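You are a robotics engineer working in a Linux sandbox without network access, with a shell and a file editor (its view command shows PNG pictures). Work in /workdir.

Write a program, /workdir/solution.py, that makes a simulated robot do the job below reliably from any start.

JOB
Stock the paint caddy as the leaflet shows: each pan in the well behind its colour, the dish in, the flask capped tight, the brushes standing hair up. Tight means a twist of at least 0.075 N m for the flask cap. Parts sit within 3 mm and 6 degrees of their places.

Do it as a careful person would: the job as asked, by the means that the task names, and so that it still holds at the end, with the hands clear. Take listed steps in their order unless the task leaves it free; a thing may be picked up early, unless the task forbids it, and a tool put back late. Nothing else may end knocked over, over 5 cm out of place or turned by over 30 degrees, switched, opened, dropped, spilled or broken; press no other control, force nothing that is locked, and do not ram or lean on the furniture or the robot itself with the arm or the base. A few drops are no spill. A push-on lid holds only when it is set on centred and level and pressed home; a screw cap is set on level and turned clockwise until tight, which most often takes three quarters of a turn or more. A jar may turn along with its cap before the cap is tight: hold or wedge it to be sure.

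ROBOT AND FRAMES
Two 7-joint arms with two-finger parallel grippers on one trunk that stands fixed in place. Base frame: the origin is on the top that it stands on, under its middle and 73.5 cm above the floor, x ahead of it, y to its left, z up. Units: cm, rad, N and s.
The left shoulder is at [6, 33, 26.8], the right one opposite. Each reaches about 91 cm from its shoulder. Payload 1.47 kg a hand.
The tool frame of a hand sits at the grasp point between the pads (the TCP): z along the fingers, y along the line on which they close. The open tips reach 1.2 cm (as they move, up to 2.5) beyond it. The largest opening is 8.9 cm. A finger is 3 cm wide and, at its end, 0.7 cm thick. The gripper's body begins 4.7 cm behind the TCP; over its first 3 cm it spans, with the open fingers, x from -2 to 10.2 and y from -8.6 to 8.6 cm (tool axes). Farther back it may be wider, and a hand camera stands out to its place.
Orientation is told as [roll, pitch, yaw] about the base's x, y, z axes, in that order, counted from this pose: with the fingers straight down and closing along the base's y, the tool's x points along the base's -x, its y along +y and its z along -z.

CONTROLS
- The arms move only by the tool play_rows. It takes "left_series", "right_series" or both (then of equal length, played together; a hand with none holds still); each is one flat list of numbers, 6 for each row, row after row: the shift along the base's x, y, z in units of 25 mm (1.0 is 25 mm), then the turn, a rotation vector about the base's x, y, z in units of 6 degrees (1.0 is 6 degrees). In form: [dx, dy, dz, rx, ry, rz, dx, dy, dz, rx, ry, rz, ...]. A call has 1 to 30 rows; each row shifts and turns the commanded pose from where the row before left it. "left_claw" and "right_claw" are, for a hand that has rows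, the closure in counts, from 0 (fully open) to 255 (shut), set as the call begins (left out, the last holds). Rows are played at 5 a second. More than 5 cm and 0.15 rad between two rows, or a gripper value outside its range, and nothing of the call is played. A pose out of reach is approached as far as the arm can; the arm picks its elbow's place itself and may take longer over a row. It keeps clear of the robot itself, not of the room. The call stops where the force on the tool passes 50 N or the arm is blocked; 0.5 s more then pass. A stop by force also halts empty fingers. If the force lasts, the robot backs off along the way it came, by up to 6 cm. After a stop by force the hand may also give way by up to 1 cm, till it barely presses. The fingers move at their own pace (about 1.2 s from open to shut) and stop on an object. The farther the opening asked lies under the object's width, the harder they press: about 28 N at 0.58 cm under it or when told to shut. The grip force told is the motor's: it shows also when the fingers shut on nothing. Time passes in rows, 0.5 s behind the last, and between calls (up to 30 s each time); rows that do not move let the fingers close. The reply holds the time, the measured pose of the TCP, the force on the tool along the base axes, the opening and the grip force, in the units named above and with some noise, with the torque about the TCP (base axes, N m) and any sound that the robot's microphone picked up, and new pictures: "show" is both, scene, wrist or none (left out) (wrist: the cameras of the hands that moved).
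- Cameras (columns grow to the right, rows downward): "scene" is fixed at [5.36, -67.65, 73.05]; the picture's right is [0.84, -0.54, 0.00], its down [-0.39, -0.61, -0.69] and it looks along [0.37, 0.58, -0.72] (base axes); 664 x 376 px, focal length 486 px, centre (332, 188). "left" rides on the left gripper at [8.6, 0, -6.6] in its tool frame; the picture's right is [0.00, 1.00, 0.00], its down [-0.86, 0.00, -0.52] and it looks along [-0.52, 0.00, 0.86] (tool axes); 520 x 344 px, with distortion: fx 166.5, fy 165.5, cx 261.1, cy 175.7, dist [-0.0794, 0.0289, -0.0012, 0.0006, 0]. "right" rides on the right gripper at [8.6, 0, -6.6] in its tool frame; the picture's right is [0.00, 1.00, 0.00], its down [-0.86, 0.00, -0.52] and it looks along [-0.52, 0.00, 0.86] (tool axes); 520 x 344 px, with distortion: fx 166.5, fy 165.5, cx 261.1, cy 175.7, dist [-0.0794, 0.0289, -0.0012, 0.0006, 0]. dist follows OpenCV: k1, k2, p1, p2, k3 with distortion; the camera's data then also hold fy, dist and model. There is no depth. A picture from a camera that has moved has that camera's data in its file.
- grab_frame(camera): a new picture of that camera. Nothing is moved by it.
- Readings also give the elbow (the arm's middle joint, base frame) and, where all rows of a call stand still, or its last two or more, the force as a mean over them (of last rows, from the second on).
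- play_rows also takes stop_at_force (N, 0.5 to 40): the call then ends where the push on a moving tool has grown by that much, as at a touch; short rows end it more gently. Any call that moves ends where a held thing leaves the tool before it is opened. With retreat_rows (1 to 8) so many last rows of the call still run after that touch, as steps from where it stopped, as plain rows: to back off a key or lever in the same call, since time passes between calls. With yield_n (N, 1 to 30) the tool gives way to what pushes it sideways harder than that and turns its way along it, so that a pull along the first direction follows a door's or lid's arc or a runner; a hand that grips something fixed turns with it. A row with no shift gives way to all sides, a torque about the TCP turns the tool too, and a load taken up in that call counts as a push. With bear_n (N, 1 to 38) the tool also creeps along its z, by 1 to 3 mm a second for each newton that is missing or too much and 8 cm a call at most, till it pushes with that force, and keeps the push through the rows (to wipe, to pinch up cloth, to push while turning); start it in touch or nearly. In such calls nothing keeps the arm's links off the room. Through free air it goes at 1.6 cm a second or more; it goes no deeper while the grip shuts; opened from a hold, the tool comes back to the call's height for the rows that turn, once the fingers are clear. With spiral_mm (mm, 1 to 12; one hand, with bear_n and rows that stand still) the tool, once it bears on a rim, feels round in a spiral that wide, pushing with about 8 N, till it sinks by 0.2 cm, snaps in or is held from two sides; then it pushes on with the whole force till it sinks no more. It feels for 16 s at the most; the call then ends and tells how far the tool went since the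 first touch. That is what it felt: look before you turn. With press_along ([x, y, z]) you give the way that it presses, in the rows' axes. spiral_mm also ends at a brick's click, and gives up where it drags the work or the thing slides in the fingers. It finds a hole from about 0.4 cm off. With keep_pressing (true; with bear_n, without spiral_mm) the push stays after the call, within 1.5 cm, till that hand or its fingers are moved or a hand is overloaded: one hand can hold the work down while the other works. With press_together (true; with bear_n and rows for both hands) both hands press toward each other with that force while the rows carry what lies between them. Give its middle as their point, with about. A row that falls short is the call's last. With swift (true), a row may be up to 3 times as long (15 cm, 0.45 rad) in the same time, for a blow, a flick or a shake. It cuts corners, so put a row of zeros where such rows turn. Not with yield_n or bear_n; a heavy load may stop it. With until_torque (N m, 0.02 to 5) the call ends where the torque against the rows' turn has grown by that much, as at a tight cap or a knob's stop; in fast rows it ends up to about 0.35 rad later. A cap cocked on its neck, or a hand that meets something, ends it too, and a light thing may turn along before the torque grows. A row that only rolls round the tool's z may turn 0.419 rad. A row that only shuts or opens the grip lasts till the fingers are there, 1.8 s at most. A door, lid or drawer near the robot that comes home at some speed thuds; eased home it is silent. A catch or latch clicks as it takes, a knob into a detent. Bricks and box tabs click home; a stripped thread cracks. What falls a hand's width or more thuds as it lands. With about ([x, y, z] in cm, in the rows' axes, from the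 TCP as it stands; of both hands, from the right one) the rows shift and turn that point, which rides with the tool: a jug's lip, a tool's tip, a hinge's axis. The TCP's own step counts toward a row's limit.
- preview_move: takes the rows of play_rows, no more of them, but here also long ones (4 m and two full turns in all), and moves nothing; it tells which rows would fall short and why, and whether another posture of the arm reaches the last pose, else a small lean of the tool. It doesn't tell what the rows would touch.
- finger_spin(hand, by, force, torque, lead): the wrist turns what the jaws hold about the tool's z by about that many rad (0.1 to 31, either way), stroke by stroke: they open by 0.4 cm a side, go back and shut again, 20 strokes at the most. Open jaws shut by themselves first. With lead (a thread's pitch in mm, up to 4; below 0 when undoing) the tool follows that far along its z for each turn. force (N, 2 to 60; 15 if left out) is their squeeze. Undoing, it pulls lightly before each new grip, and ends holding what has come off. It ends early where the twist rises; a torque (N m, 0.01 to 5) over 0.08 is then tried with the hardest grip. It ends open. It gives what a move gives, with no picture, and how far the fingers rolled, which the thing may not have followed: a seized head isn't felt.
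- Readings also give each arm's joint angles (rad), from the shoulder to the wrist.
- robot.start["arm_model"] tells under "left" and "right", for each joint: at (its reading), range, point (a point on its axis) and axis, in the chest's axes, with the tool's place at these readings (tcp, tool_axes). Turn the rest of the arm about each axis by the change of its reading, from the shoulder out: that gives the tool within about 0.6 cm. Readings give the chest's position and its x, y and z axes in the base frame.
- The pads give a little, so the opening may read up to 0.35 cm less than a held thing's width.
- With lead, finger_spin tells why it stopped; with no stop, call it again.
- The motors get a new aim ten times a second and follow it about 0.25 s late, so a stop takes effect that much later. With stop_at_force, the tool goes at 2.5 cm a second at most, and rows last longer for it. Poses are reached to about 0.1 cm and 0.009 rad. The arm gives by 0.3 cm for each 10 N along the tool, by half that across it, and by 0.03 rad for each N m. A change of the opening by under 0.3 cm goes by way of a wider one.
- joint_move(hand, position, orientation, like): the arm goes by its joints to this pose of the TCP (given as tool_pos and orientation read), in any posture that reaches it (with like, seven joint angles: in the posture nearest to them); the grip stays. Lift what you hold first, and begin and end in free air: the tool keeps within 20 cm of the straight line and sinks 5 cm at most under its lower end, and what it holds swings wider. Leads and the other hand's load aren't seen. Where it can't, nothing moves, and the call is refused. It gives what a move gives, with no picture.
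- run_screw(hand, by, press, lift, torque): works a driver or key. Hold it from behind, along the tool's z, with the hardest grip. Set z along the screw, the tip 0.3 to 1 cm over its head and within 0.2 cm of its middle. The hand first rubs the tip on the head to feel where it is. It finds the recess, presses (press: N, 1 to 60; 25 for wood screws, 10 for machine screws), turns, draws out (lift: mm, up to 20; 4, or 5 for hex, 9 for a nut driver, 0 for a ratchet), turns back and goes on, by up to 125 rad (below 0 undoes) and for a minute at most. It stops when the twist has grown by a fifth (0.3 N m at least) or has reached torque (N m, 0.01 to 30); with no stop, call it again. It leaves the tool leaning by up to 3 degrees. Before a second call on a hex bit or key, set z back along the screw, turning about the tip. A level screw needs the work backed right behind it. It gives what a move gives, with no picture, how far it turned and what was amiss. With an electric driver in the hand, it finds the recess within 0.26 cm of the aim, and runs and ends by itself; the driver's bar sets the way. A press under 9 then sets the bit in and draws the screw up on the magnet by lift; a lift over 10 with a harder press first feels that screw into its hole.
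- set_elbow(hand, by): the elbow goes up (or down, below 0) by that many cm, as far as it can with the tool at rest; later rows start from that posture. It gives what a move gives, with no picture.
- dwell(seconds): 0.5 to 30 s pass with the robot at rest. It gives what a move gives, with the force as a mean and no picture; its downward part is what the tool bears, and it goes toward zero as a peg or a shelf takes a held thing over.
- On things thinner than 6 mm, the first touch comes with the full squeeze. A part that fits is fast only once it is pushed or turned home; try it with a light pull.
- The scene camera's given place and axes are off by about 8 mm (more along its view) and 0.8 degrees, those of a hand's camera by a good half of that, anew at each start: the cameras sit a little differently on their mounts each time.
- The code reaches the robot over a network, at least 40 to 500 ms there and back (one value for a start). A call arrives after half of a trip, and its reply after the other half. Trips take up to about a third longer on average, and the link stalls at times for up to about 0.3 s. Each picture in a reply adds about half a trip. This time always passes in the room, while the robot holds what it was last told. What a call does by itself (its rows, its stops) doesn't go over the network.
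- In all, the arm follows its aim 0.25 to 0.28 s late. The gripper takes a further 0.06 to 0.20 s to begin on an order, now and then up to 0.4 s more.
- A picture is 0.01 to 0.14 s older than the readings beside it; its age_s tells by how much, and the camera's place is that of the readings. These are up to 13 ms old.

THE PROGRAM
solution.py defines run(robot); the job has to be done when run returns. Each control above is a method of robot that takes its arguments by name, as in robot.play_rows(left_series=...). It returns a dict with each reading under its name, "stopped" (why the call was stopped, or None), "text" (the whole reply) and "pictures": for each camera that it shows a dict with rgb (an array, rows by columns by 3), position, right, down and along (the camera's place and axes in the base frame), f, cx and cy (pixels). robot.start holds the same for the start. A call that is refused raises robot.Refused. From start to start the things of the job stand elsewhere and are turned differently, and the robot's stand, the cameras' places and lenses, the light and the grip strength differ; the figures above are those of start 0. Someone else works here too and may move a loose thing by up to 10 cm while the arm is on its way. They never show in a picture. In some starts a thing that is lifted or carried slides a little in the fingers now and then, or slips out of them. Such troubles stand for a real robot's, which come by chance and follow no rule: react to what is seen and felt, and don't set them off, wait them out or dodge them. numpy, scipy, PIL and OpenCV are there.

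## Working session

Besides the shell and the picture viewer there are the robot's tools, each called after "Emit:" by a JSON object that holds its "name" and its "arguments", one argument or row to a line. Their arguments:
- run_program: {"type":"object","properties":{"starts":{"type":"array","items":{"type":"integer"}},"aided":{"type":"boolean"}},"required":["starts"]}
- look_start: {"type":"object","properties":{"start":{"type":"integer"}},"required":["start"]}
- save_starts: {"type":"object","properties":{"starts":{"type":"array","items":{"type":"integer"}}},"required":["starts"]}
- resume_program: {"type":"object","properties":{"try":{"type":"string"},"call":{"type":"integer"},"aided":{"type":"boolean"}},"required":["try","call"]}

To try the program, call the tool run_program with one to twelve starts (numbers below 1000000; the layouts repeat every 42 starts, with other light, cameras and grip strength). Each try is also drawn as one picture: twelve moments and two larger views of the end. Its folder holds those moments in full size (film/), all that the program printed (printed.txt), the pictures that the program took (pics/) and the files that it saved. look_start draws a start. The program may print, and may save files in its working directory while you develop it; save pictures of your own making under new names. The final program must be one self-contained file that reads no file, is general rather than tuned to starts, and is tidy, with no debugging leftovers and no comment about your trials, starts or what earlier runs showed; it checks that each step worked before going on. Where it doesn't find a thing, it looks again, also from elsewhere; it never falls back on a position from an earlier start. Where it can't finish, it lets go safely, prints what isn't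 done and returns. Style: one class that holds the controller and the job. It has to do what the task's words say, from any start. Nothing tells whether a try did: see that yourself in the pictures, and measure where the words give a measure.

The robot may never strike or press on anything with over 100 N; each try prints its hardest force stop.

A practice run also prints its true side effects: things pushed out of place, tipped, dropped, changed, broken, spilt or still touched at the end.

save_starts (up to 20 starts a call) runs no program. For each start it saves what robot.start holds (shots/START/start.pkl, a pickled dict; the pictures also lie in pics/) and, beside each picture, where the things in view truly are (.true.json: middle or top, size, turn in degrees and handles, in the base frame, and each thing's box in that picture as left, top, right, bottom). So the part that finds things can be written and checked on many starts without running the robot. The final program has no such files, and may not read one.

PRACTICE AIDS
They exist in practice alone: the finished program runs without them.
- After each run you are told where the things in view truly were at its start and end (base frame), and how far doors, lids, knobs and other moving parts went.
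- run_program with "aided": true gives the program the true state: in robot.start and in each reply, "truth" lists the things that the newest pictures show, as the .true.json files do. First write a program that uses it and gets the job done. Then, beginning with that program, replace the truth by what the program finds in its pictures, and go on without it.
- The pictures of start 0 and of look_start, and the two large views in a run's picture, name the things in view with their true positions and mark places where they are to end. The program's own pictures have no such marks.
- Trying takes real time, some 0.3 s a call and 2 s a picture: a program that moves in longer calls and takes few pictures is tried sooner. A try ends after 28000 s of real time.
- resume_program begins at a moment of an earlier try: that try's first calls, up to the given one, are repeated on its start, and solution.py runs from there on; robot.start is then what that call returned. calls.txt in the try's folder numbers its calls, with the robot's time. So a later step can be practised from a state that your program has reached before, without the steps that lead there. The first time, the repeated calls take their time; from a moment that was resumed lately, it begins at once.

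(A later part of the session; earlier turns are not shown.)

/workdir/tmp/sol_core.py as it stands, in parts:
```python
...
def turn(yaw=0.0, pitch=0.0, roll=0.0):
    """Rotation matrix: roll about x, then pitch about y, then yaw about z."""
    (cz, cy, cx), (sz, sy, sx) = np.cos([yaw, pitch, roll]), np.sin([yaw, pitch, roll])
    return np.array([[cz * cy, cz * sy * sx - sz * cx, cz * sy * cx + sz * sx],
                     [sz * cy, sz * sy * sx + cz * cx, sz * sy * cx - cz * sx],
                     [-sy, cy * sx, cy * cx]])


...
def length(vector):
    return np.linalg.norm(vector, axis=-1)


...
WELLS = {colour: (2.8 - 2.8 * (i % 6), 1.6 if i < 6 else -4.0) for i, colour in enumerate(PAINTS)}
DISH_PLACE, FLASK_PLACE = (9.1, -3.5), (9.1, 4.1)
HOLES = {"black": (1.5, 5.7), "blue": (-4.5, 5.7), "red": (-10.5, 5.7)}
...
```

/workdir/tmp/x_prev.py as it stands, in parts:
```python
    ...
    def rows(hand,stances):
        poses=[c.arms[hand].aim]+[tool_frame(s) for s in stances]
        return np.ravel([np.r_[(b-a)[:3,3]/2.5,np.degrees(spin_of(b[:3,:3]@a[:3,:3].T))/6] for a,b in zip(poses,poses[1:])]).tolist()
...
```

```bash
cd /workdir && cmp solution.py tmp/solution_run028.py && echo same; cat tmp/pics.py; cat tmp/odd.sh; for s in 195 196 197 198 199 200 201 202 203 204; do d=runs/028_start$s; echo "== $s: $(ls $d | tr '\n' ' ') pics: $(ls $d/pics/*.png | wc -l)"; cat $d/printed.txt | head -5; done; tail -22 runs/028_start195/calls.txt | cut -c1-220
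```

```text
same
"montage of a run's saved pictures: RUN START cols numbers..."
import sys,glob,cv2,numpy as np
r,s,cols=sys.argv[1:4]; ims=[]
for n in sys.argv[4:]:
    f=glob.glob(f'/workdir/runs/{r}_start{s}/pics/{int(n):03d}_*.png')[0]
    im=cv2.imread(f)[::-1,::-1].copy(); cv2.putText(im,n,(3,14),0,.5,(0,255,255)); ims.append(im)
cols=int(cols)
while len(ims)%cols: ims.append(ims[0]*0)
cv2.imwrite('/workdir/tmp/a.png',np.vstack([np.hstack(ims[i:i+cols]) for i in range(0,len(ims),cols)]))
#!/bin/bash
# odd lines of a run
grep -E "FAILED|LOST|UNSEATED|PERCHED|UNTRACKED|REVIEW|SET ASIDE|STAGE|None|STOP|SOUND|REFUSED|PRESS|SPIRAL|CRASH|Error|Not done|END|found;" /workdir/runs/$1/printed.txt | sed 's/array(//g; s/he force on the tool changed by as muc.*//; s/np.False_/F/g; s/np.True_/T/g' | cut -c1-${2:-230}
== 195: calls.txt film film.png pics printed.txt solution.py  pics: 114
== 196: calls.txt film film.png pics printed.txt solution.py  pics: 111
== 197: calls.txt film film.png pics printed.txt solution.py  pics: 111
== 198: calls.txt film film.png pics printed.txt solution.py  pics: 114
== 199: calls.txt film film.png pics printed.txt solution.py  pics: 106
== 200: calls.txt film film.png pics printed.txt solution.py  pics: 194
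== 201: calls.txt film film.png pics printed.txt solution.py  pics: 113
== 202: calls.txt film film.png pics printed.txt solution.py  pics: 116
== 203: calls.txt film film.png pics printed.txt solution.py  pics: 116
== 204: calls.txt film film.png pics printed.txt solution.py  pics: 111
462 844.7 s play_rows
463 846.3 s play_rows
464 847.6 s play_rows
465 848.6 s play_rows
466 848.7 s grab_frame
467 851.5 s play_rows
468 853.5 s play_rows
469 856.9 s joint_move
470 858.7 s play_rows
471 862.7 s joint_move
472 862.8 s grab_frame
473 864.0 s play_rows
474 866.5 s joint_move
475 866.6 s grab_frame
476 867.8 s play_rows
477 870.9 s joint_move
478 871.0 s grab_frame
479 872.2 s play_rows
480 874.0 s joint_move
481 874.1 s grab_frame
482 890.1 s play_rows
483 892.8 s joint_move
```

```bash
cd /workdir && cat > tmp/endcheck.py <<'E'
"end truth of run 028 against the seats in the caddy's frame"
import numpy as np, sys
sys.path.insert(0,'/workdir/tmp')
from sol_core import *
order="yellow orange red pink purple blue teal green beige brown grey black".split()
D={
195:((28.0,-24.0,-81),"27.9 -12.7 99;28.3 -15.5 -81;28.8 -18.2 99;29.1 -21.0 99;29.7 -23.8 99;30.1 -26.6 99;22.4 -13.6 99;22.8 -16.4 99;23.2 -19.1 99;23.7 -21.9 99;24.1 -24.6 98;24.6 -27.4 99;26.1 -33.6 0;33.5 -32.4 11;32.1 -12.7 0"),
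196:((29.3,-3.8,-87),"30.2 7.4 93;30.4 4.7 93;30.5 1.8 93;30.7 -1.0 93;30.9 -3.8 93;31.0 -6.6 93;24.7 7.1 92;24.8 4.3 93;24.9 1.6 -87;25.1 -1.3 93;25.3 -4.1 -87;25.5 -6.9 -87;26.2 -13.2 0;33.9 -12.7 95;34.5 6.7 0"),
197:((23.3,-5.6,-89),"24.7 5.6 -89;24.8 2.8 -88;24.8 0.0 -89;24.8 -2.8 -89;25.0 -5.6 92;25.0 -8.3 -89;19.1 5.5 91;19.1 2.6 91;19.2 -0.1 91;19.3 -3.0 91;19.3 -5.7 91;19.4 -8.5 91;20.1 -14.8 0;27.6 -14.6 -178;28.8 5.0 0"),
198:((30.9,-3.3,-89),"32.4 7.9 90;32.5 5.1 91;32.5 2.4 91;32.5 -0.5 -89;32.5 -3.3 91;32.6 -6.1 90;26.8 7.9 -90;26.8 5.1 90;nan nan nan;nan nan nan;27.0 -3.4 -89;26.9 -6.1 -90;27.5 -12.4 0;35.2 -12.4 2;36.9 7.3 0"),
199:((27.7,-4.6,-90),"29.2 6.7 90;29.2 3.9 90;29.2 1.0 90;29.3 -1.8 -90;29.3 -4.5 90;29.2 -7.3 90;23.6 6.6 -90;23.6 3.9 90;23.6 1.1 90;23.7 -1.7 90;23.7 -4.6 -90;23.7 -7.4 90;24.2 -13.7 0;31.8 -13.6 -179;33.3 6.3 0"),
200:((25.0,-12.8,-104),"29.2 -2.3 76;28.5 -5.0 76;27.8 -7.8 76;27.2 -10.4 76;26.5 -13.1 76;25.9 -15.9 -104;23.8 -0.9 76;23.1 -3.7 -104;22.4 -6.4 76;21.7 -9.1 76;21.1 -11.8 76;20.4 -14.6 -104;19.5 -20.8 0;26.8 -22.6 76;33.0 -4.0 0"),
201:((29.4,-5.4,-88),"30.5 5.9 92;30.6 3.0 -87;30.7 0.3 -88;30.8 -2.5 -88;30.9 -5.3 92;31.0 -8.2 -88;25.0 5.6 -88;25.1 2.8 -88;25.2 0.1 92;25.3 -2.8 92;25.4 -5.5 92;25.5 -8.4 -88;26.2 -14.6 0;33.9 -14.4 2;34.7 5.3 0"),
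202:((27.1,-4.2,-86),"27.8 7.1 94;28.1 4.3 -86;28.2 1.6 94;28.5 -1.3 -86;28.7 -4.0 -86;28.8 -6.8 -86;22.3 6.7 95;22.5 3.9 94;22.7 1.2 -86;22.9 -1.6 94;23.1 -4.5 94;23.2 -7.2 94;24.2 -13.4 0;31.8 -12.9 95;32.0 6.7 0"),
203:((24.3,-23.3,-90),"26.0 -12.0 90;26.0 -14.9 90;25.9 -17.7 90;25.9 -20.5 -90;26.0 -23.3 90;25.9 -26.1 90;20.4 -12.0 89;20.3 -14.8 -90;20.4 -17.7 90;20.3 -20.5 -90;20.3 -23.3 90;20.3 -26.0 -90;20.7 -32.3 0;28.4 -32.4 -90;30.2 -13.1 0"),
204:((25.3,-2.5,-94),"27.7 8.6 86;27.5 5.8 86;27.3 3.1 86;27.1 0.2 -94;26.9 -2.6 -94;26.7 -5.3 -94;22.0 9.0 86;21.9 6.2 86;21.7 3.4 -94;21.5 0.6 86;21.3 -2.2 -94;21.1 -4.9 -94;21.2 -11.3 0;28.7 -11.8 178;31.5 7.3 0")}
for s,((x,y,a),txt) in D.items():
    P=np.array([[float(v) for v in r.split()] for r in txt.split(';')]); R=turn(np.radians(a))[:2,:2]
    want=np.array([WELLS[c] for c in order]+[DISH_PLACE,FLASK_PLACE,HOLES['red']])
    err=length((P[:,:2]-(x,y))@R-want)
    ang=abs((P[:,2]-a+45)%90-45)
    print(s,'pans %.2f cm %.0f deg | dish %.2f | flask %.2f cm %.0f deg | red brush middle %.2f'%(np.nanmax(err[:12]),np.nanmax(ang[:12]),err[12],err[13],ang[13],err[14]))
E
python3 tmp/endcheck.py
cat > tmp/ends.py <<'E'
"last wrist pictures of runs: RUN out starts..."
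import sys,glob,cv2,numpy as np
r,out=sys.argv[1:3]; rows=[]
for s in sys.argv[3:]:
    fs=sorted(glob.glob(f'/workdir/runs/{r}_start{s}/pics/*.png'))[-4:]; ims=[]
    for f in fs:
        im=cv2.imread(f)[::-1,::-1][60:344,60:460].copy(); cv2.putText(im,s+' '+f.split('/')[-1][:-4],(3,14),0,.5,(0,255,255)); ims.append(im)
    rows.append(np.hstack(ims))
cv2.imwrite('/workdir/tmp/'+out,np.vstack(rows))
E
python3 tmp/ends.py 028 a.png 195 196 197 198; python3 tmp/ends.py 028 b.png 199 200 201; python3 tmp/ends.py 028 c.png 202 203 204
```

```text
195 pans 0.13 cm 1 deg | dish 0.15 | flask 0.06 cm 2 deg | red brush middle 0.12
196 pans 0.13 cm 1 deg | dish 0.15 | flask 0.04 cm 2 deg | red brush middle 0.29
197 pans 0.14 cm 1 deg | dish 0.15 | flask 0.05 cm 1 deg | red brush middle 0.02
198 pans 0.15 cm 1 deg | dish 0.08 | flask 0.08 cm 1 deg | red brush middle 0.48
199 pans 0.14 cm 0 deg | dish 0.00 | flask 0.10 cm 1 deg | red brush middle 0.41
200 pans 0.12 cm 0 deg | dish 0.10 | flask 0.03 cm 0 deg | red brush middle 0.07
201 pans 0.12 cm 1 deg | dish 0.03 | flask 0.10 cm 0 deg | red brush middle 0.03
202 pans 0.15 cm 1 deg | dish 0.13 | flask 0.10 cm 1 deg | red brush middle 0.06
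203 pans 0.14 cm 1 deg | dish 0.14 | flask 0.00 cm 0 deg | red brush middle 0.36
204 pans 0.13 cm 0 deg | dish 0.04 | flask 0.08 cm 2 deg | red brush middle 0.35
```

View /workdir/tmp/a.png

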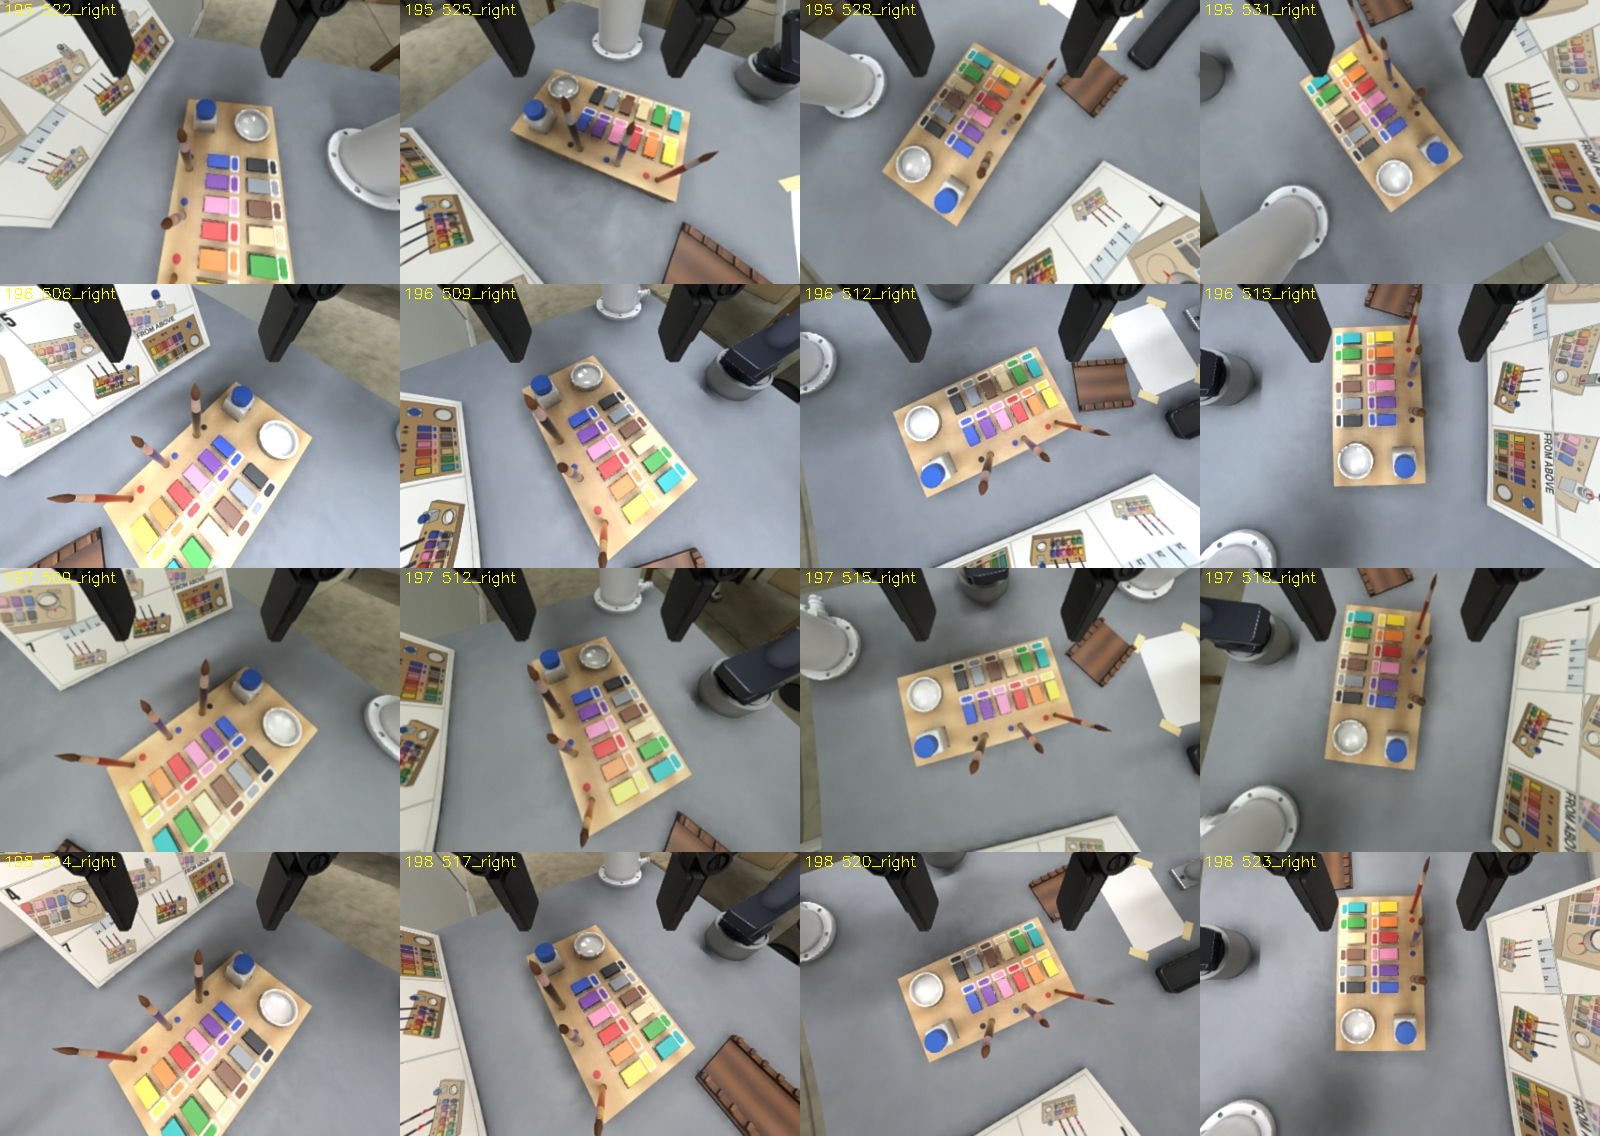

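View /workdir/tmp/b.png

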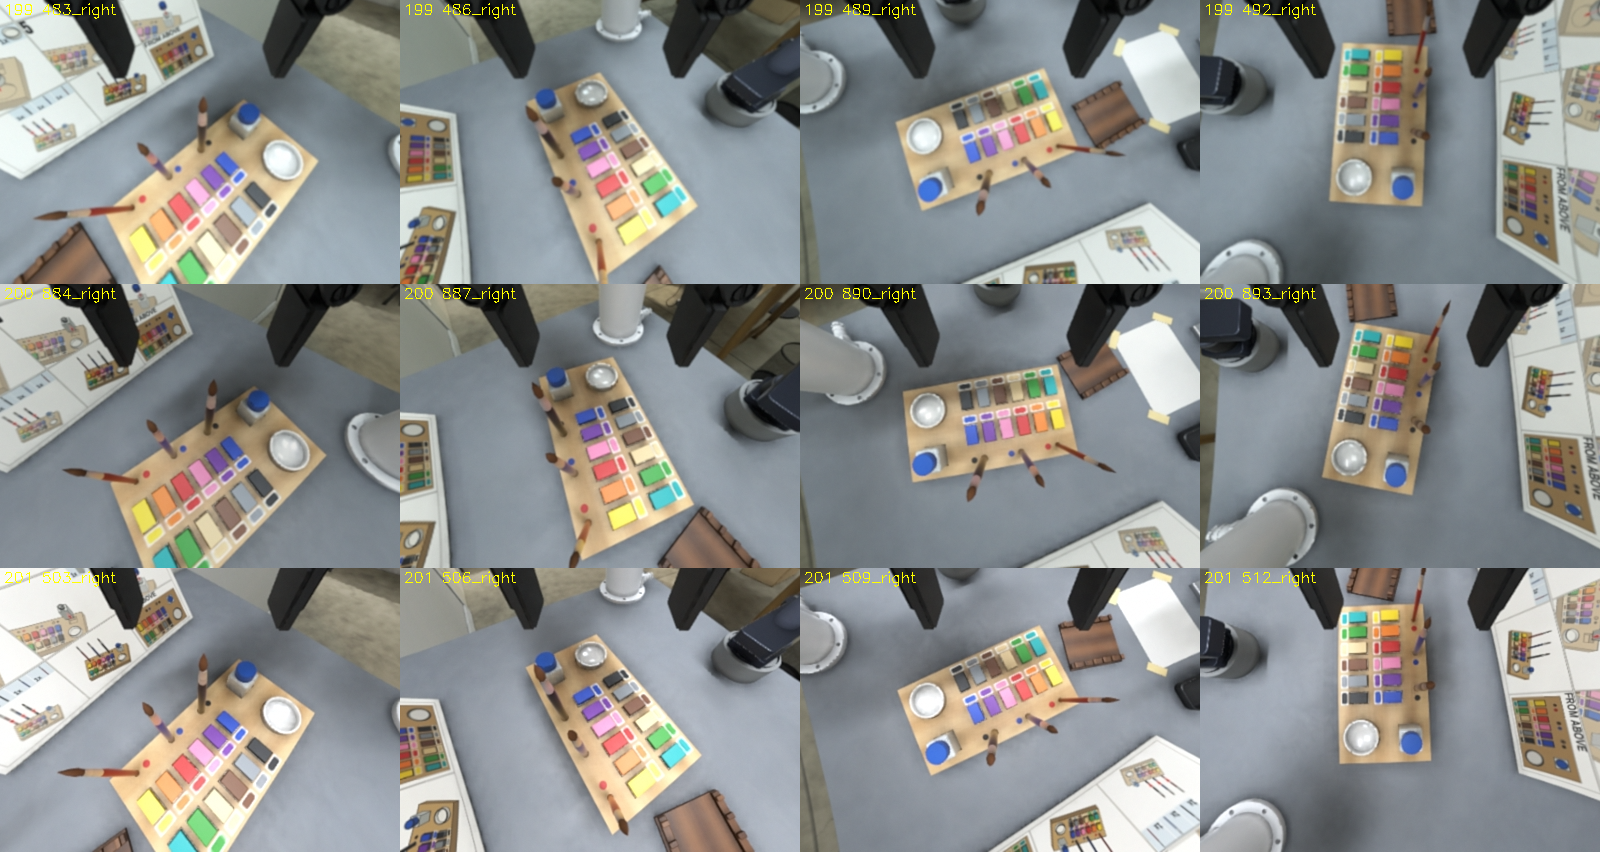

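View /workdir/tmp/c.png

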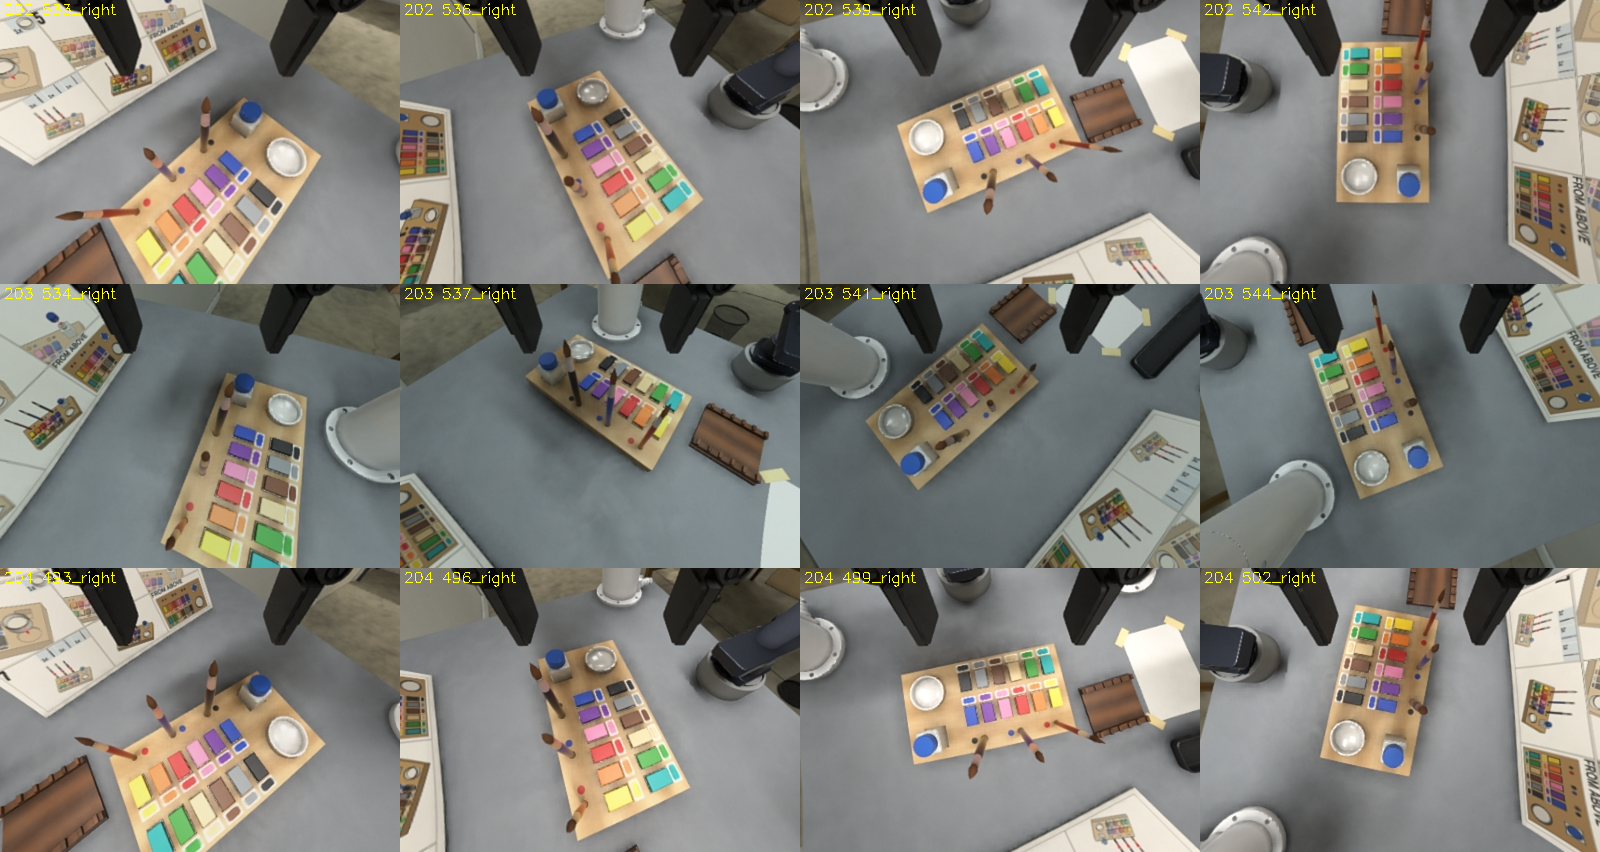

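```bash
cd /workdir && cat tmp/v.py tmp/rec.py tmp/dbg.py tmp/main.py tmp/raw.py; ls runs/023_start150 runs/021_start137
```

```text
import sys; sys.path.insert(0,'/workdir/tmp')
from off import *
def getrun(r,s):
    L,d=loadrun(r,s); E=[]
    f=open(d+'/ev.pkl','rb')
    while True:
        try: E.append(pickle.load(f))
        except Exception: break
    mounts={'left':np.zeros(6),'right':np.zeros(6)}
    for e in E:
        if e[1]=='calib': mounts[e[2]]=e[4]
    return L,E,views_of(L,mounts),mounts
def full(v,k=1,items=()):
    im=np.clip(v.rgb,0,255).astype(np.uint8)[:,:,::-1].copy()
    if k!=1: im=cv2.resize(im,None,fx=k,fy=k,interpolation=cv2.INTER_CUBIC)
    for shape,pose in items:
        pts,_=visible_edges(v,shape,pose)
        for u in (project(v,apply(pose,pts))+.5)*k-.5: cv2.circle(im,tuple(np.round(u).astype(int).tolist()),1,(0,255,0),-1)
    im=im[::-1,::-1].copy(); cv2.putText(im,str(v.n),(3,14),0,.5,(0,255,255)); return im
def texts(L,a,b):
    for i in range(a,b+1):
        n,k,o=L[i]; kk={x:(y if not isinstance(y,list) or len(y)<8 else len(y)//6) for x,y in k.items()}
        h='left' if any('left' in str(x) for x in list(k.keys())+[k.get('hand',''),k.get('camera','')]) else 'right'
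        print(i,n,kk,*( [o['t'],o[h+'_tool_pos'],'F',o[h+'_wrist_force'],'M',o[h+'_moment'],'w',o[h+'_gripper_width'],o[h+'_grip_force'],o['stopped'],o.get('sound','')] if h+'_tool_pos' in o else []))
if __name__=='__main__':
    r,s=sys.argv[1],sys.argv[2]; L,E,V,m=getrun(r,s)
    a,b=map(int,sys.argv[3:5]); texts(L,a,b)
    ims=[full(v) for v in V if a<=v.n<=b]
    if ims: mont(ims,min(3,len(ims)))

class _Rec:
    """development only: records every call"""
    def __init__(s,r):
        import pickle; s.pk=pickle; s.n=0; s.truth=None; s.refused=None; s.last=None
        s.r=r; s.start=r.start; s.Refused=r.Refused; s.f=open('log.pkl','wb'); s.pk.dump(('start',{},r.start),s.f)
    def __getattr__(s,n):
        def call(**k):
            s.refused=None
            if s.n>=850: raise RuntimeError('call cap')
            try: o=getattr(s.r,n)(**k)
            except s.Refused as e: s.refused=str(e); print('   REFUSED',n,e); raise
            s.n+=1; s.last=(n,k); s.pk.dump((n,k,o),s.f); s.f.flush()
            if o.get('sound') or 'microphone' in o.get('text','') or 'heard' in o.get('text',''): print('   SOUND',s.n,[l for l in o['text'].split('\n') if 'sound' in l or 'heard' in l or 'microph' in l])
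            if o.get('stopped') and not any(w in o['stopped'] for w in ('as much as was asked','sank and bears','twist at the wrist')): print('   STOP',s.n,n,o['stopped'])
            if n=='grab_frame': s.truth=o.get('truth')
            return o
        return call


def instrument(robot,c):
    import pickle,traceback,time
    np.set_printoptions(suppress=True,precision=2,linewidth=250)
    ev=open('ev.pkl','wb'); last={}
    def P(*a): print('[%d %.0fs]'%(robot.n,c.readings['t']),*a)
    def pp(p): return None if p is None else (p[:3,3],round(float(np.degrees(heading(p[:,0]))),1),'tilt',round(float(np.degrees(lean_of(p))),1))
    def tr(name):
        T=robot.truth or []; key=name.replace(' pan',' paint pan')
        return [(t['centre'],t['yaw'],t['tilt']) for t in T if t['name'].endswith(key)]
    def hook(name,fn,pre=None):
        if not hasattr(c,name): return
        old=getattr(c,name)
        def new(*a,**k):
            if pre: pre(*a,**k)
            t=time.process_time(); r=old(*a,**k); last['dt']=time.process_time()-t
            try: fn(r,*a,**k)
            except Exception: traceback.print_exc()
            return r
        setattr(c,name,new)
    def dump(*a): pickle.dump((robot.n,)+a,ev); ev.flush()
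    def snap(): return {t.name:(t.pose,t.done,t.last_place) for t in c.things}
    def state(tag='state'): dump(tag,c.caddy,c.leaflets,snap())
    hook('find_caddy',lambda r,h,**k:(P('CADDY',h,k,len(r),pp(c.caddy),c.arms[h].mount.round(3).tolist()),dump('calib',h,c.caddy,c.arms[h].mount)))
    hook('survey',lambda r:(P('found; missing',[t.name for t in c.things if t.pose is None],'leaflets',[pp(p)[:2] for p in c.leaflets]),dump('things',{t.name:t.pose for t in c.things},c.leaflets)))
    def rv(r,spot=None):
        ch=[]
        for t in c.things:
            p,d,_=last['snap'][t.name]
            if (p is None)!=(t.pose is None) or d!=t.done or (p is not None and misfit(t,p,t.pose)>.5 and not d): ch.append((t.name,None if t.pose is None else (t.last_place,pp(t.pose)[1:]),t.done,tr(t.name)))
        P('REVIEW',spot,'changed',ch,'missing',[t.name for t in c.missing()],'dt %.1f'%last['dt']); state()
    hook('review',rv,lambda spot=None:(last.update(snap=snap()),dump('before',c.caddy,c.leaflets,snap(),spot)))
    hook('plan',lambda r,t,*a,**k:P('PLAN',t.name,None if r is None else (r[0],c.polar(r[0],r[1].stance),r[1].width,float(r[1].opening),'' if r[2] is None else ('STAGE',r[2])),'dt %.1f'%last['dt']))
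    hook('travel',lambda r,h,t,*a:None if r else P('  travel FAILED',h,t,c.stance(h),c.readings['stopped'],robot.refused))
    def fa(r,v,t):
        p0=t.pose; p=p0 if r is None else r; sc=c.screens(t)
        if len(v)==1 or r is None: P('  again',t.name,'ok' if r is not None else 'LOST',len(v),apply(p,t.middle),'d',(p-p0)[:2,3],'sc %.2f miss %.2f'%(shape_score(v,t.shape,p,sc),colour_miss(v,t,p,sc)),tr(t.name)); dump('again',t.name,p0,r)
    hook('find_again',fa)
    hook('pick',lambda r,h,t,g:None if r else P('  pick FAILED w',c.opening(h),c.tool(h)[:3,3],c.readings['stopped']))
    g=globals(); old_fit=g['fit_hold']
    def mh(v,t,h0,anchor,sideways):
        r=old_fit(v,t,h0,anchor,sideways); ac=np.cross(v.tool[:3,1],UP); pt=t.middle*(t.kind!='brush')
        d=apply(v.tool@r,pt)-apply(v.tool@h0,pt); a=spin_of(r[:3,:3]@h0[:3,:3].T)[1]; T=tr(t.name)
        e=(T[0][0]-apply(v.tool@r,t.middle)) if T else None
        P('  hold','A' if sideways else 'B',np.array([d@ac,d[2]]),'%.1f deg'%np.degrees(a),'sc %.2f'%shape_score([v],t.shape,v.tool@r),'' if e is None else ('true-est',np.array([e@ac,e@v.tool[:3,1],e[2]]),T[0][2])); dump('hold',t.name,h0,r,sideways)
        return r
    g['fit_hold']=mh
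    hook('track_caddy',lambda r,*a:(P('  caddy',r if r else 'UNTRACKED',pp(c.caddy)[:2]) if not r or length((c.caddy-last.get('cad',c.caddy))[:2,3])>.08 else None,last.update(cad=c.caddy)))
    hook('lower',lambda r,h,s,d,a:P('  lower',r if r else 'FAILED','err',c.tool(h)[:3,3]-s[:3],'pitch %.2f'%s[3],'SPIRAL' if 'spiral_mm' in robot.last[1] else 'PRESS' if 'bear_n' in robot.last[1] else '',(c.readings['stopped'] or '')[32:70]))
    hook('put',lambda r,h,*a:None if r else P('  put FAILED w',c.opening(h),c.readings['stopped']))
    hook('set_aside',lambda r,h:P('  SET ASIDE'))
    def mp(r,v,t,seat):
        if t.pose is None and r is None: return
        sc=c.screens(t)
        if len(v)==1 or r is not seat or t.pose is None: P('  placed',t.name,'True' if r is seat else 'UNSEATED' if r is None else 'PERCHED',len(v),'sc %.2f miss %.2f'%(shape_score(v,t.shape,seat,sc),colour_miss(v,t,seat,sc)),'seat',apply(seat,t.middle),tr(t.name))
        if len(v)==1: dump('placed',t.name,seat,r); state()
    hook('find_in_seat',mp)
    hook('tighten',lambda r,h,t:P('  tighten',r,c.readings['stopped'],c.readings.get('fingers rolled'),c.readings.get('strokes'),c.tool(h)[:3,3]))
    return P,tr,hook,dump,state


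def run(robot):
    import traceback
    robot=_Rec(robot); c=CaddyStocker(robot); P,*_=instrument(robot,c)
    try: c.work()
    except Exception: traceback.print_exc(); P('CRASH')
    print(('.'*99+'\n')*25); P('END', 'done',sum(t.done for t in c.things))
"views from the saved pictures of a clean run"
from off import *
import os
def rawview(run,n,mounts,w=8.89):
    f=glob.glob(f'/workdir/runs/{run}/pics/{n:03d}_*.json')[0]; p=json.load(open(f)); p['rgb']=cv2.imread(f[:-4]+'png')[:,:,::-1]
    h=f.split('_')[-1][:-5]; v=make_view(p,mounts[h],w); v.n=n; v.hand=h; return v
def numbers(run): return sorted({int(os.path.basename(f)[:3]) for f in glob.glob(f'/workdir/runs/{run}/pics/*.png')})[1:]
def rawsetup(run):
    cache=f'/workdir/tmp/raw_{run}.pkl'; s=int(run.split('start')[1])
    class R: start=pickle.load(open(f'/workdir/shots/{s%42}/start.pkl','rb'))
    c=CaddyStocker(R); N=numbers(run)
    if not os.path.exists(cache):
        m={h:np.zeros(6) for h in HANDS}; c.caddy=spot_caddy([rawview(run,n,m) for n in N[:8]])
        for h,ns in (('right',N[8:12]),('left',N[12:16])):
            vs=[rawview(run,n,m) for n in ns]; mount=np.zeros(6)
            for reach in (1.3,.6,.3): c.caddy,mount,a,e=fit_caddy(vs,c.caddy,reach,mount)
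            m[h]=mount; print(h,a,e,mount)
        vs=[rawview(run,n,m) for n in N[:20]]; c.leaflets=find_leaflets(vs); c.find_things(vs,map_grid(),False)
        pickle.dump((m,c.caddy,c.leaflets,{t.name:t.pose for t in c.things}),open(cache,'wb'))
    m,c.caddy,c.leaflets,P=pickle.load(open(cache,'rb'))
    for t in c.things: c.note(t,P[t.name])
    c.bare_places=[t.last_place[:2] for t in c.things if t.pose is not None and t.kind!='brush']
    return c,m,N
runs/021_start137:
calls.txt
ev.pkl
film
film.png
log.pkl
pics
printed.txt
solution.py

runs/023_start150:
calls.txt
ev.pkl
film
film.png
log.pkl
pics
printed.txt
solution.py
```

```bash
cd /workdir/tmp && cat off.py | head -40; grep -n "def light" -A18 *.py | head -50; cd ../runs; for d in 01[6-9]_* 02[0-3]_*; do [ -f $d/printed.txt ] && echo "$d $(grep -E 'placed .* brush' $d/printed.txt | sed -E 's/.*placed (\w+) brush.*seat (\[[^]]*\]) (.*)/\1 \2 \3/' | tr '\n' ' ' | cut -c1-330)"; done
```

```text
import sys,pickle,glob,json; sys.path.insert(0,'/workdir/tmp')
from sol_core import *
np.set_printoptions(suppress=True,precision=3,linewidth=200)
def load(run):
    f=open(glob.glob(f'/workdir/runs/{run}*')[0]+'/log.pkl','rb'); L=[]
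    while True:
        try: L.append(pickle.load(f))
        except Exception: return L
def views_of(L,mounts=None):
    V=[]; rd=L[0][2]
    for i,(n,k,o) in enumerate(L):
        if 'left_tool_pos' in o: rd=o
        if n=='grab_frame':
            h=k['camera']; v=make_view(o['pictures'][h],np.zeros(6) if mounts is None else mounts[h],rd[h+'_gripper_width']); v.hand=h; v.n=i; v.truth=o.get('truth'); v.w=rd[h+'_gripper_width']; V.append(v)
    return V
def crop(v,P,items=(),size=(90,70),k=5,gain=None):
    c=project(v,np.array(P,float)); c=np.round(c)
    im=cv2.getRectSubPix(v.rgb,size,tuple(c)); im=cv2.resize(im,None,fx=k,fy=k,interpolation=cv2.INTER_CUBIC)
    im=np.clip(im*(gain or 1),0,255).astype(np.uint8)[:,:,::-1].copy()
    for shape,pose in items:
        pts,_=visible_edges(v,shape,pose)
        for u in (project(v,apply(pose,pts))-c+(np.array(size)-1)/2+.5)*k-.5: cv2.circle(im,tuple(np.round(u).astype(int).tolist()),1,(0,255,0),-1)
    im=im[::-1,::-1].copy(); cv2.putText(im,str(v.n),(3,14),0,.5,(0,255,255)); return im
def mont(ims,cols,out='/workdir/tmp/a.png'):
    ims=list(ims)
    while len(ims)%cols: ims.append(ims[0]*0)
    cv2.imwrite(out,np.vstack([np.hstack(ims[i:i+cols]) for i in range(0,len(ims),cols)]))
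def sc(items,mk):
    t=[]
    for v,pose in items:
        p,n=visible_edges(v,mk,pose); a,b=edge_strength(v,project(v,apply(pose,p)),n); t.append(a/(a+.15))
    return np.concatenate(t).mean()
def fitd(groups,mk,d0,s=.05,n=900,z=0):
    "groups: [(views,(x,y,yaw))]"
    k=len(groups)*3
    def poses(x): return [frame((x[3*i],x[3*i+1],z),turn(x[3*i+2])) for i in range(len(groups))]
    def f(x): return -sc([(v,P) for (vs,_),P in zip(groups,poses(x)) for v in vs],mk(*x[k:]))
    x=np.r_[np.concatenate([g[1] for g in groups]),d0]; best=f(x); rng=np.random.default_rng(0)
    for it in range(n):
        y=x.copy(); i=rng.integers(len(x),size=2); y[i]+=rng.normal(size=2)*s*(1-it/n/1.1)*np.where((i%3==2)&(i<k),.3,1); v=f(y)
off.py:61:def light(r,s):
off.py-62-    L,d=loadrun(r,s); E=[]; f=open(d+'/ev.pkl','rb')
off.py-63-    while True:
off.py-64-        try: E.append(pickle.load(f))
off.py-65-        except Exception: break
off.py-66-    m={'left':np.zeros(6),'right':np.zeros(6)}
off.py-67-    for e in E:
off.py-68-        if e[1]=='calib': m[e[2]]=e[4]
off.py-69-    return L,E,m,[i for i,x in enumerate(L) if x[0]=='grab_frame']
016_start43 black [21.63 -1.16  8.6 ] [] blue [21.94 -7.05  8.6 ] [([22.0, -7.1, 8.6], 142.0, 0)] red [ 22.55 -13.02   8.6 ] [([22.5, -13.1, 8.6], 143.0, 0)] 
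016_start47 black [ 28.83 -34.69   8.6 ] [] blue [ 28.43 -28.74   8.6 ] [] red [ 27.79 -22.86   8.6 ] [([27.8, -22.4, 8.6], 139.0, 4)] 
016_start54 
016_start57 black [29.38 -6.43  8.6 ] [] blue [29.95 -0.45  8.6 ] [] red [30.52  5.52  8.6 ] [([30.6, 5.6, 8.6], -170.0, 0)] 
016_start67 black [31.78 -5.54  8.6 ] [] blue [31.66  0.45  8.6 ] [] red [31.54  6.41  8.6 ] [([31.4, 6.3, 8.6], -161.0, 0)] 
016_start74 black [ 29.44 -16.11   8.6 ] [] blue [ 30.79 -10.26   8.6 ] [] red [32.09 -4.66  8.6 ] [([32.1, -4.5, 8.6], -149.0, 0)] 
017_start57 
018_start47 black [ 29.18 -34.49   8.6 ] [] blue [ 28.66 -28.57   8.6 ] [] 
018_start50 black [ 32.42 -17.08   8.6 ] [] blue [ 33.42 -11.16   8.6 ] [] red [34.46 -5.19  8.6 ] [([34.5, -5.2, 8.6], -145.0, 0)] 
018_start54 black [ 29.04 -25.21   8.6 ] [] blue [ 27.96 -19.3    8.6 ] [] red [ 26.86 -13.47   8.6 ] [([26.8, -13.6, 8.6], 175.0, 1)] 
018_start57 black [29.58 -6.28  8.6 ] [] blue [30.05 -0.3   8.6 ] [] red [30.48  5.64  8.6 ] [([30.4, 5.7, 8.6], -167.0, 0)] 
018_start63 black [34.6  -5.46  8.6 ] [] blue [34.68  0.54  8.6 ] [] 
018_start74 black [ 28.6  -16.21   8.6 ] [] blue [ 29.68 -10.33   8.6 ] [] red [30.81 -4.43  8.6 ] [([30.8, -4.3, 8.6], -177.0, 0)] 
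019_start43 black [21.63 -1.22  8.6 ] [] blue [22.19 -7.19  8.6 ] [] 
019_start50 black [ 32.16 -16.97   8.6 ] [] blue [ 33.09 -11.04   8.6 ] [] 
019_start54 black [ 28.49 -25.19   8.6 ] [] 
019_start57 black [29.62 -6.26  8.6 ] [] blue [30.05 -0.28  8.6 ] [] red [30.47  5.71  8.6 ] [([30.4, 5.7, 8.6], -170.0, 0)] 
019_start63 black [34.54 -5.48  8.6 ] [] blue [34.61  0.52  8.6 ] [] red [34.69  6.52  8.6 ] [([34.7, 6.6, 8.6], -168.0, 0)] 
019_start74 black [ 29.52 -16.17   8.6 ] [] blue [ 30.91 -10.33   8.6 ] [] red [32.23 -4.47  8.6 ] [([32.2, -4.3, 8.6], -148.0, 0)] 
020_start101 
020_start104 black [ 32.6  -16.56   8.6 ] [] blue [ 32.77 -10.56   8.6 ] [] red [32.95 -4.56  8.6 ] [([33.0, -4.5, 8.6], -167.0, 0)] 
020_start107 
020_start112 black [34.59 -4.8   8.6 ] [] blue [34.16  1.19  8.6 ] [] red [33.73  7.17  8.6 ] [([33.7, 7.2, 8.6], -160.0, 0)] 
020_start118 black [32.85 -5.32  8.6 ] [] blue [32.38  0.67  8.6 ] [] red [32.01  6.62  8.6 ] [([32.0, 6.6, 8.6], -101.0, 0)] 
020_start120 
020_start122 black [33.27 -5.45  8.6 ] [] blue [32.53  0.49  8.6 ] [] red [31.82  6.4   8.6 ] [([31.8, 6.5, 8.6], -97.0, 0)] 
020_start124 
020_start84 
020_start87 black [33.41 -4.81  8.6 ] [] blue [33.41  1.19  8.6 ] [] red [33.42  7.19  8.6 ] [([33.4, 7.2, 8.6], -166.0, 0)] 
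020_start88 black [ 31.85 -13.5    8.6 ] [] blue [30.9  -7.57  8.6 ] [] red [29.95 -1.65  8.6 ] [([29.8, -1.8, 8.6], -155.0, 2)] 
020_start93 black [31.55 -6.71  8.6 ] [] blue [32.93 -0.87  8.6 ] [] red [34.25  5.04  8.6 ] [([34.2, 5.1, 8.6], -149.0, 0)] 
021_start132 black [28.66 -7.46  8.6 ] [] blue [29.95 -1.6   8.6 ] [] red [31.18  4.3   8.6 ] [([31.2, 4.2, 8.6], -147.0, 0)] 
021_start136 black [30.56 -6.21  8.6 ] [] blue [31.66 -0.31  8.6 ] [] red [32.85  5.53  8.6 ] [([32.8, 5.6, 8.6], -146.0, 0)] 
021_start137 black [32.1  -6.13  8.6 ] [] blue [31.67 -0.16  8.6 ] [] red [31.29  5.84  8.6 ] [([31.2, 5.8, 8.6], -100.0, 0)] 
021_start139 black [29.85 -4.58  8.6 ] [] blue [29.69  1.43  8.6 ] [] red [29.56  7.42  8.6 ] [([29.5, 7.5, 8.6], -161.0, 0)] 
021_start140 black [33.47 -4.34  8.6 ] [] blue [32.51  1.52  8.6 ] [] red [31.58  7.54  8.6 ] [([31.4, 7.6, 8.6], -94.0, 2)] 
021_start142 black [25.3  -2.77  8.6 ] [] blue [25.7   3.22  8.6 ] [] red [26.02  9.18  8.6 ] [([26.0, 9.2, 8.6], -169.0, 0)] 
021_start143 black [32.74 -3.87  8.6 ] [] blue [32.08  2.09  8.6 ] [] red [31.31  8.09  8.6 ] [([31.6, 7.9, 8.6], -98.0, 2)] 
021_start144 black [33.3  -5.53  8.6 ] [] blue [33.35  0.47  8.6 ] [] red [33.28  6.41  8.6 ] [([33.3, 6.5, 8.6], -165.0, 0)] 
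021_start148 black [29.89 -5.05  8.6 ] [] blue [29.71  0.98  8.6 ] [] red [29.52  6.98  8.6 ] [([29.7, 7.3, 8.6], -164.0, 3)] 
022_start142 
023_start142 black [30.88 -5.6   8.6 ] [] blue [31.28  0.39  8.6 ] [] red [31.68  6.37  8.6 ] [([31.6, 6.4, 8.6], -170.0, 0)] 
023_start150 black [35.1  -5.11  8.6 ] [] blue [34.78  0.87  8.6 ] [] red [34.5   6.86  8.6 ] [([34.5, 6.9, 8.6], -162.0, 0)] 
023_start152 black [33.06 -4.75  8.6 ] [] blue [33.65  1.23  8.6 ] [] red [34.2   7.17  8.6 ] [([34.2, 7.1, 8.6], -139.0, 0)] 
023_start155 black [29.17 -6.61  8.6 ] [] blue [28.95 -0.62  8.6 ] [] red [28.74  5.39  8.6 ] [([29.0, 5.2, 8.6], -102.0, 3)] 
023_start156 black [36.77 -4.7   8.6 ] [] blue [36.77  1.3   8.6 ] [] red [36.71  7.28  8.6 ] [([36.7, 7.3, 8.6], -136.0, 0)] 
023_start157 black [33.25 -5.63  8.6 ] [] blue [33.27  0.33  8.6 ] [] red [33.28  6.33  8.6 ] [([33.3, 6.4, 8.6], -165.0, 0)] 
023_start159 black [35.03 -6.71  8.6 ] [] blue [34.91 -0.7   8.6 ] [] red [34.76  5.3   8.6 ] [([34.7, 5.4, 8.6], -164.0, 0)] 
023_start161 black [ 30.25 -25.03   8.6 ] [] blue [ 30.3  -19.06   8.6 ] [] red [ 30.34 -13.06   8.6 ] [([30.3, -13.0, 8.6], -166.0, 0)] 
023_start162 black [30.82 -4.37  8.6 ] [] blue [31.21  1.61  8.6 ] [] red [31.6  7.6  8.6] [([31.9, 7.8, 8.6], -169.0, 2)] 
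023_start163 black [ 33.5  -11.18   8.6 ] [] blue [33.69 -5.18  8.6 ] [] red [33.88  0.82  8.6 ] [([33.9, 0.8, 8.6], -168.0, 0)] 
```

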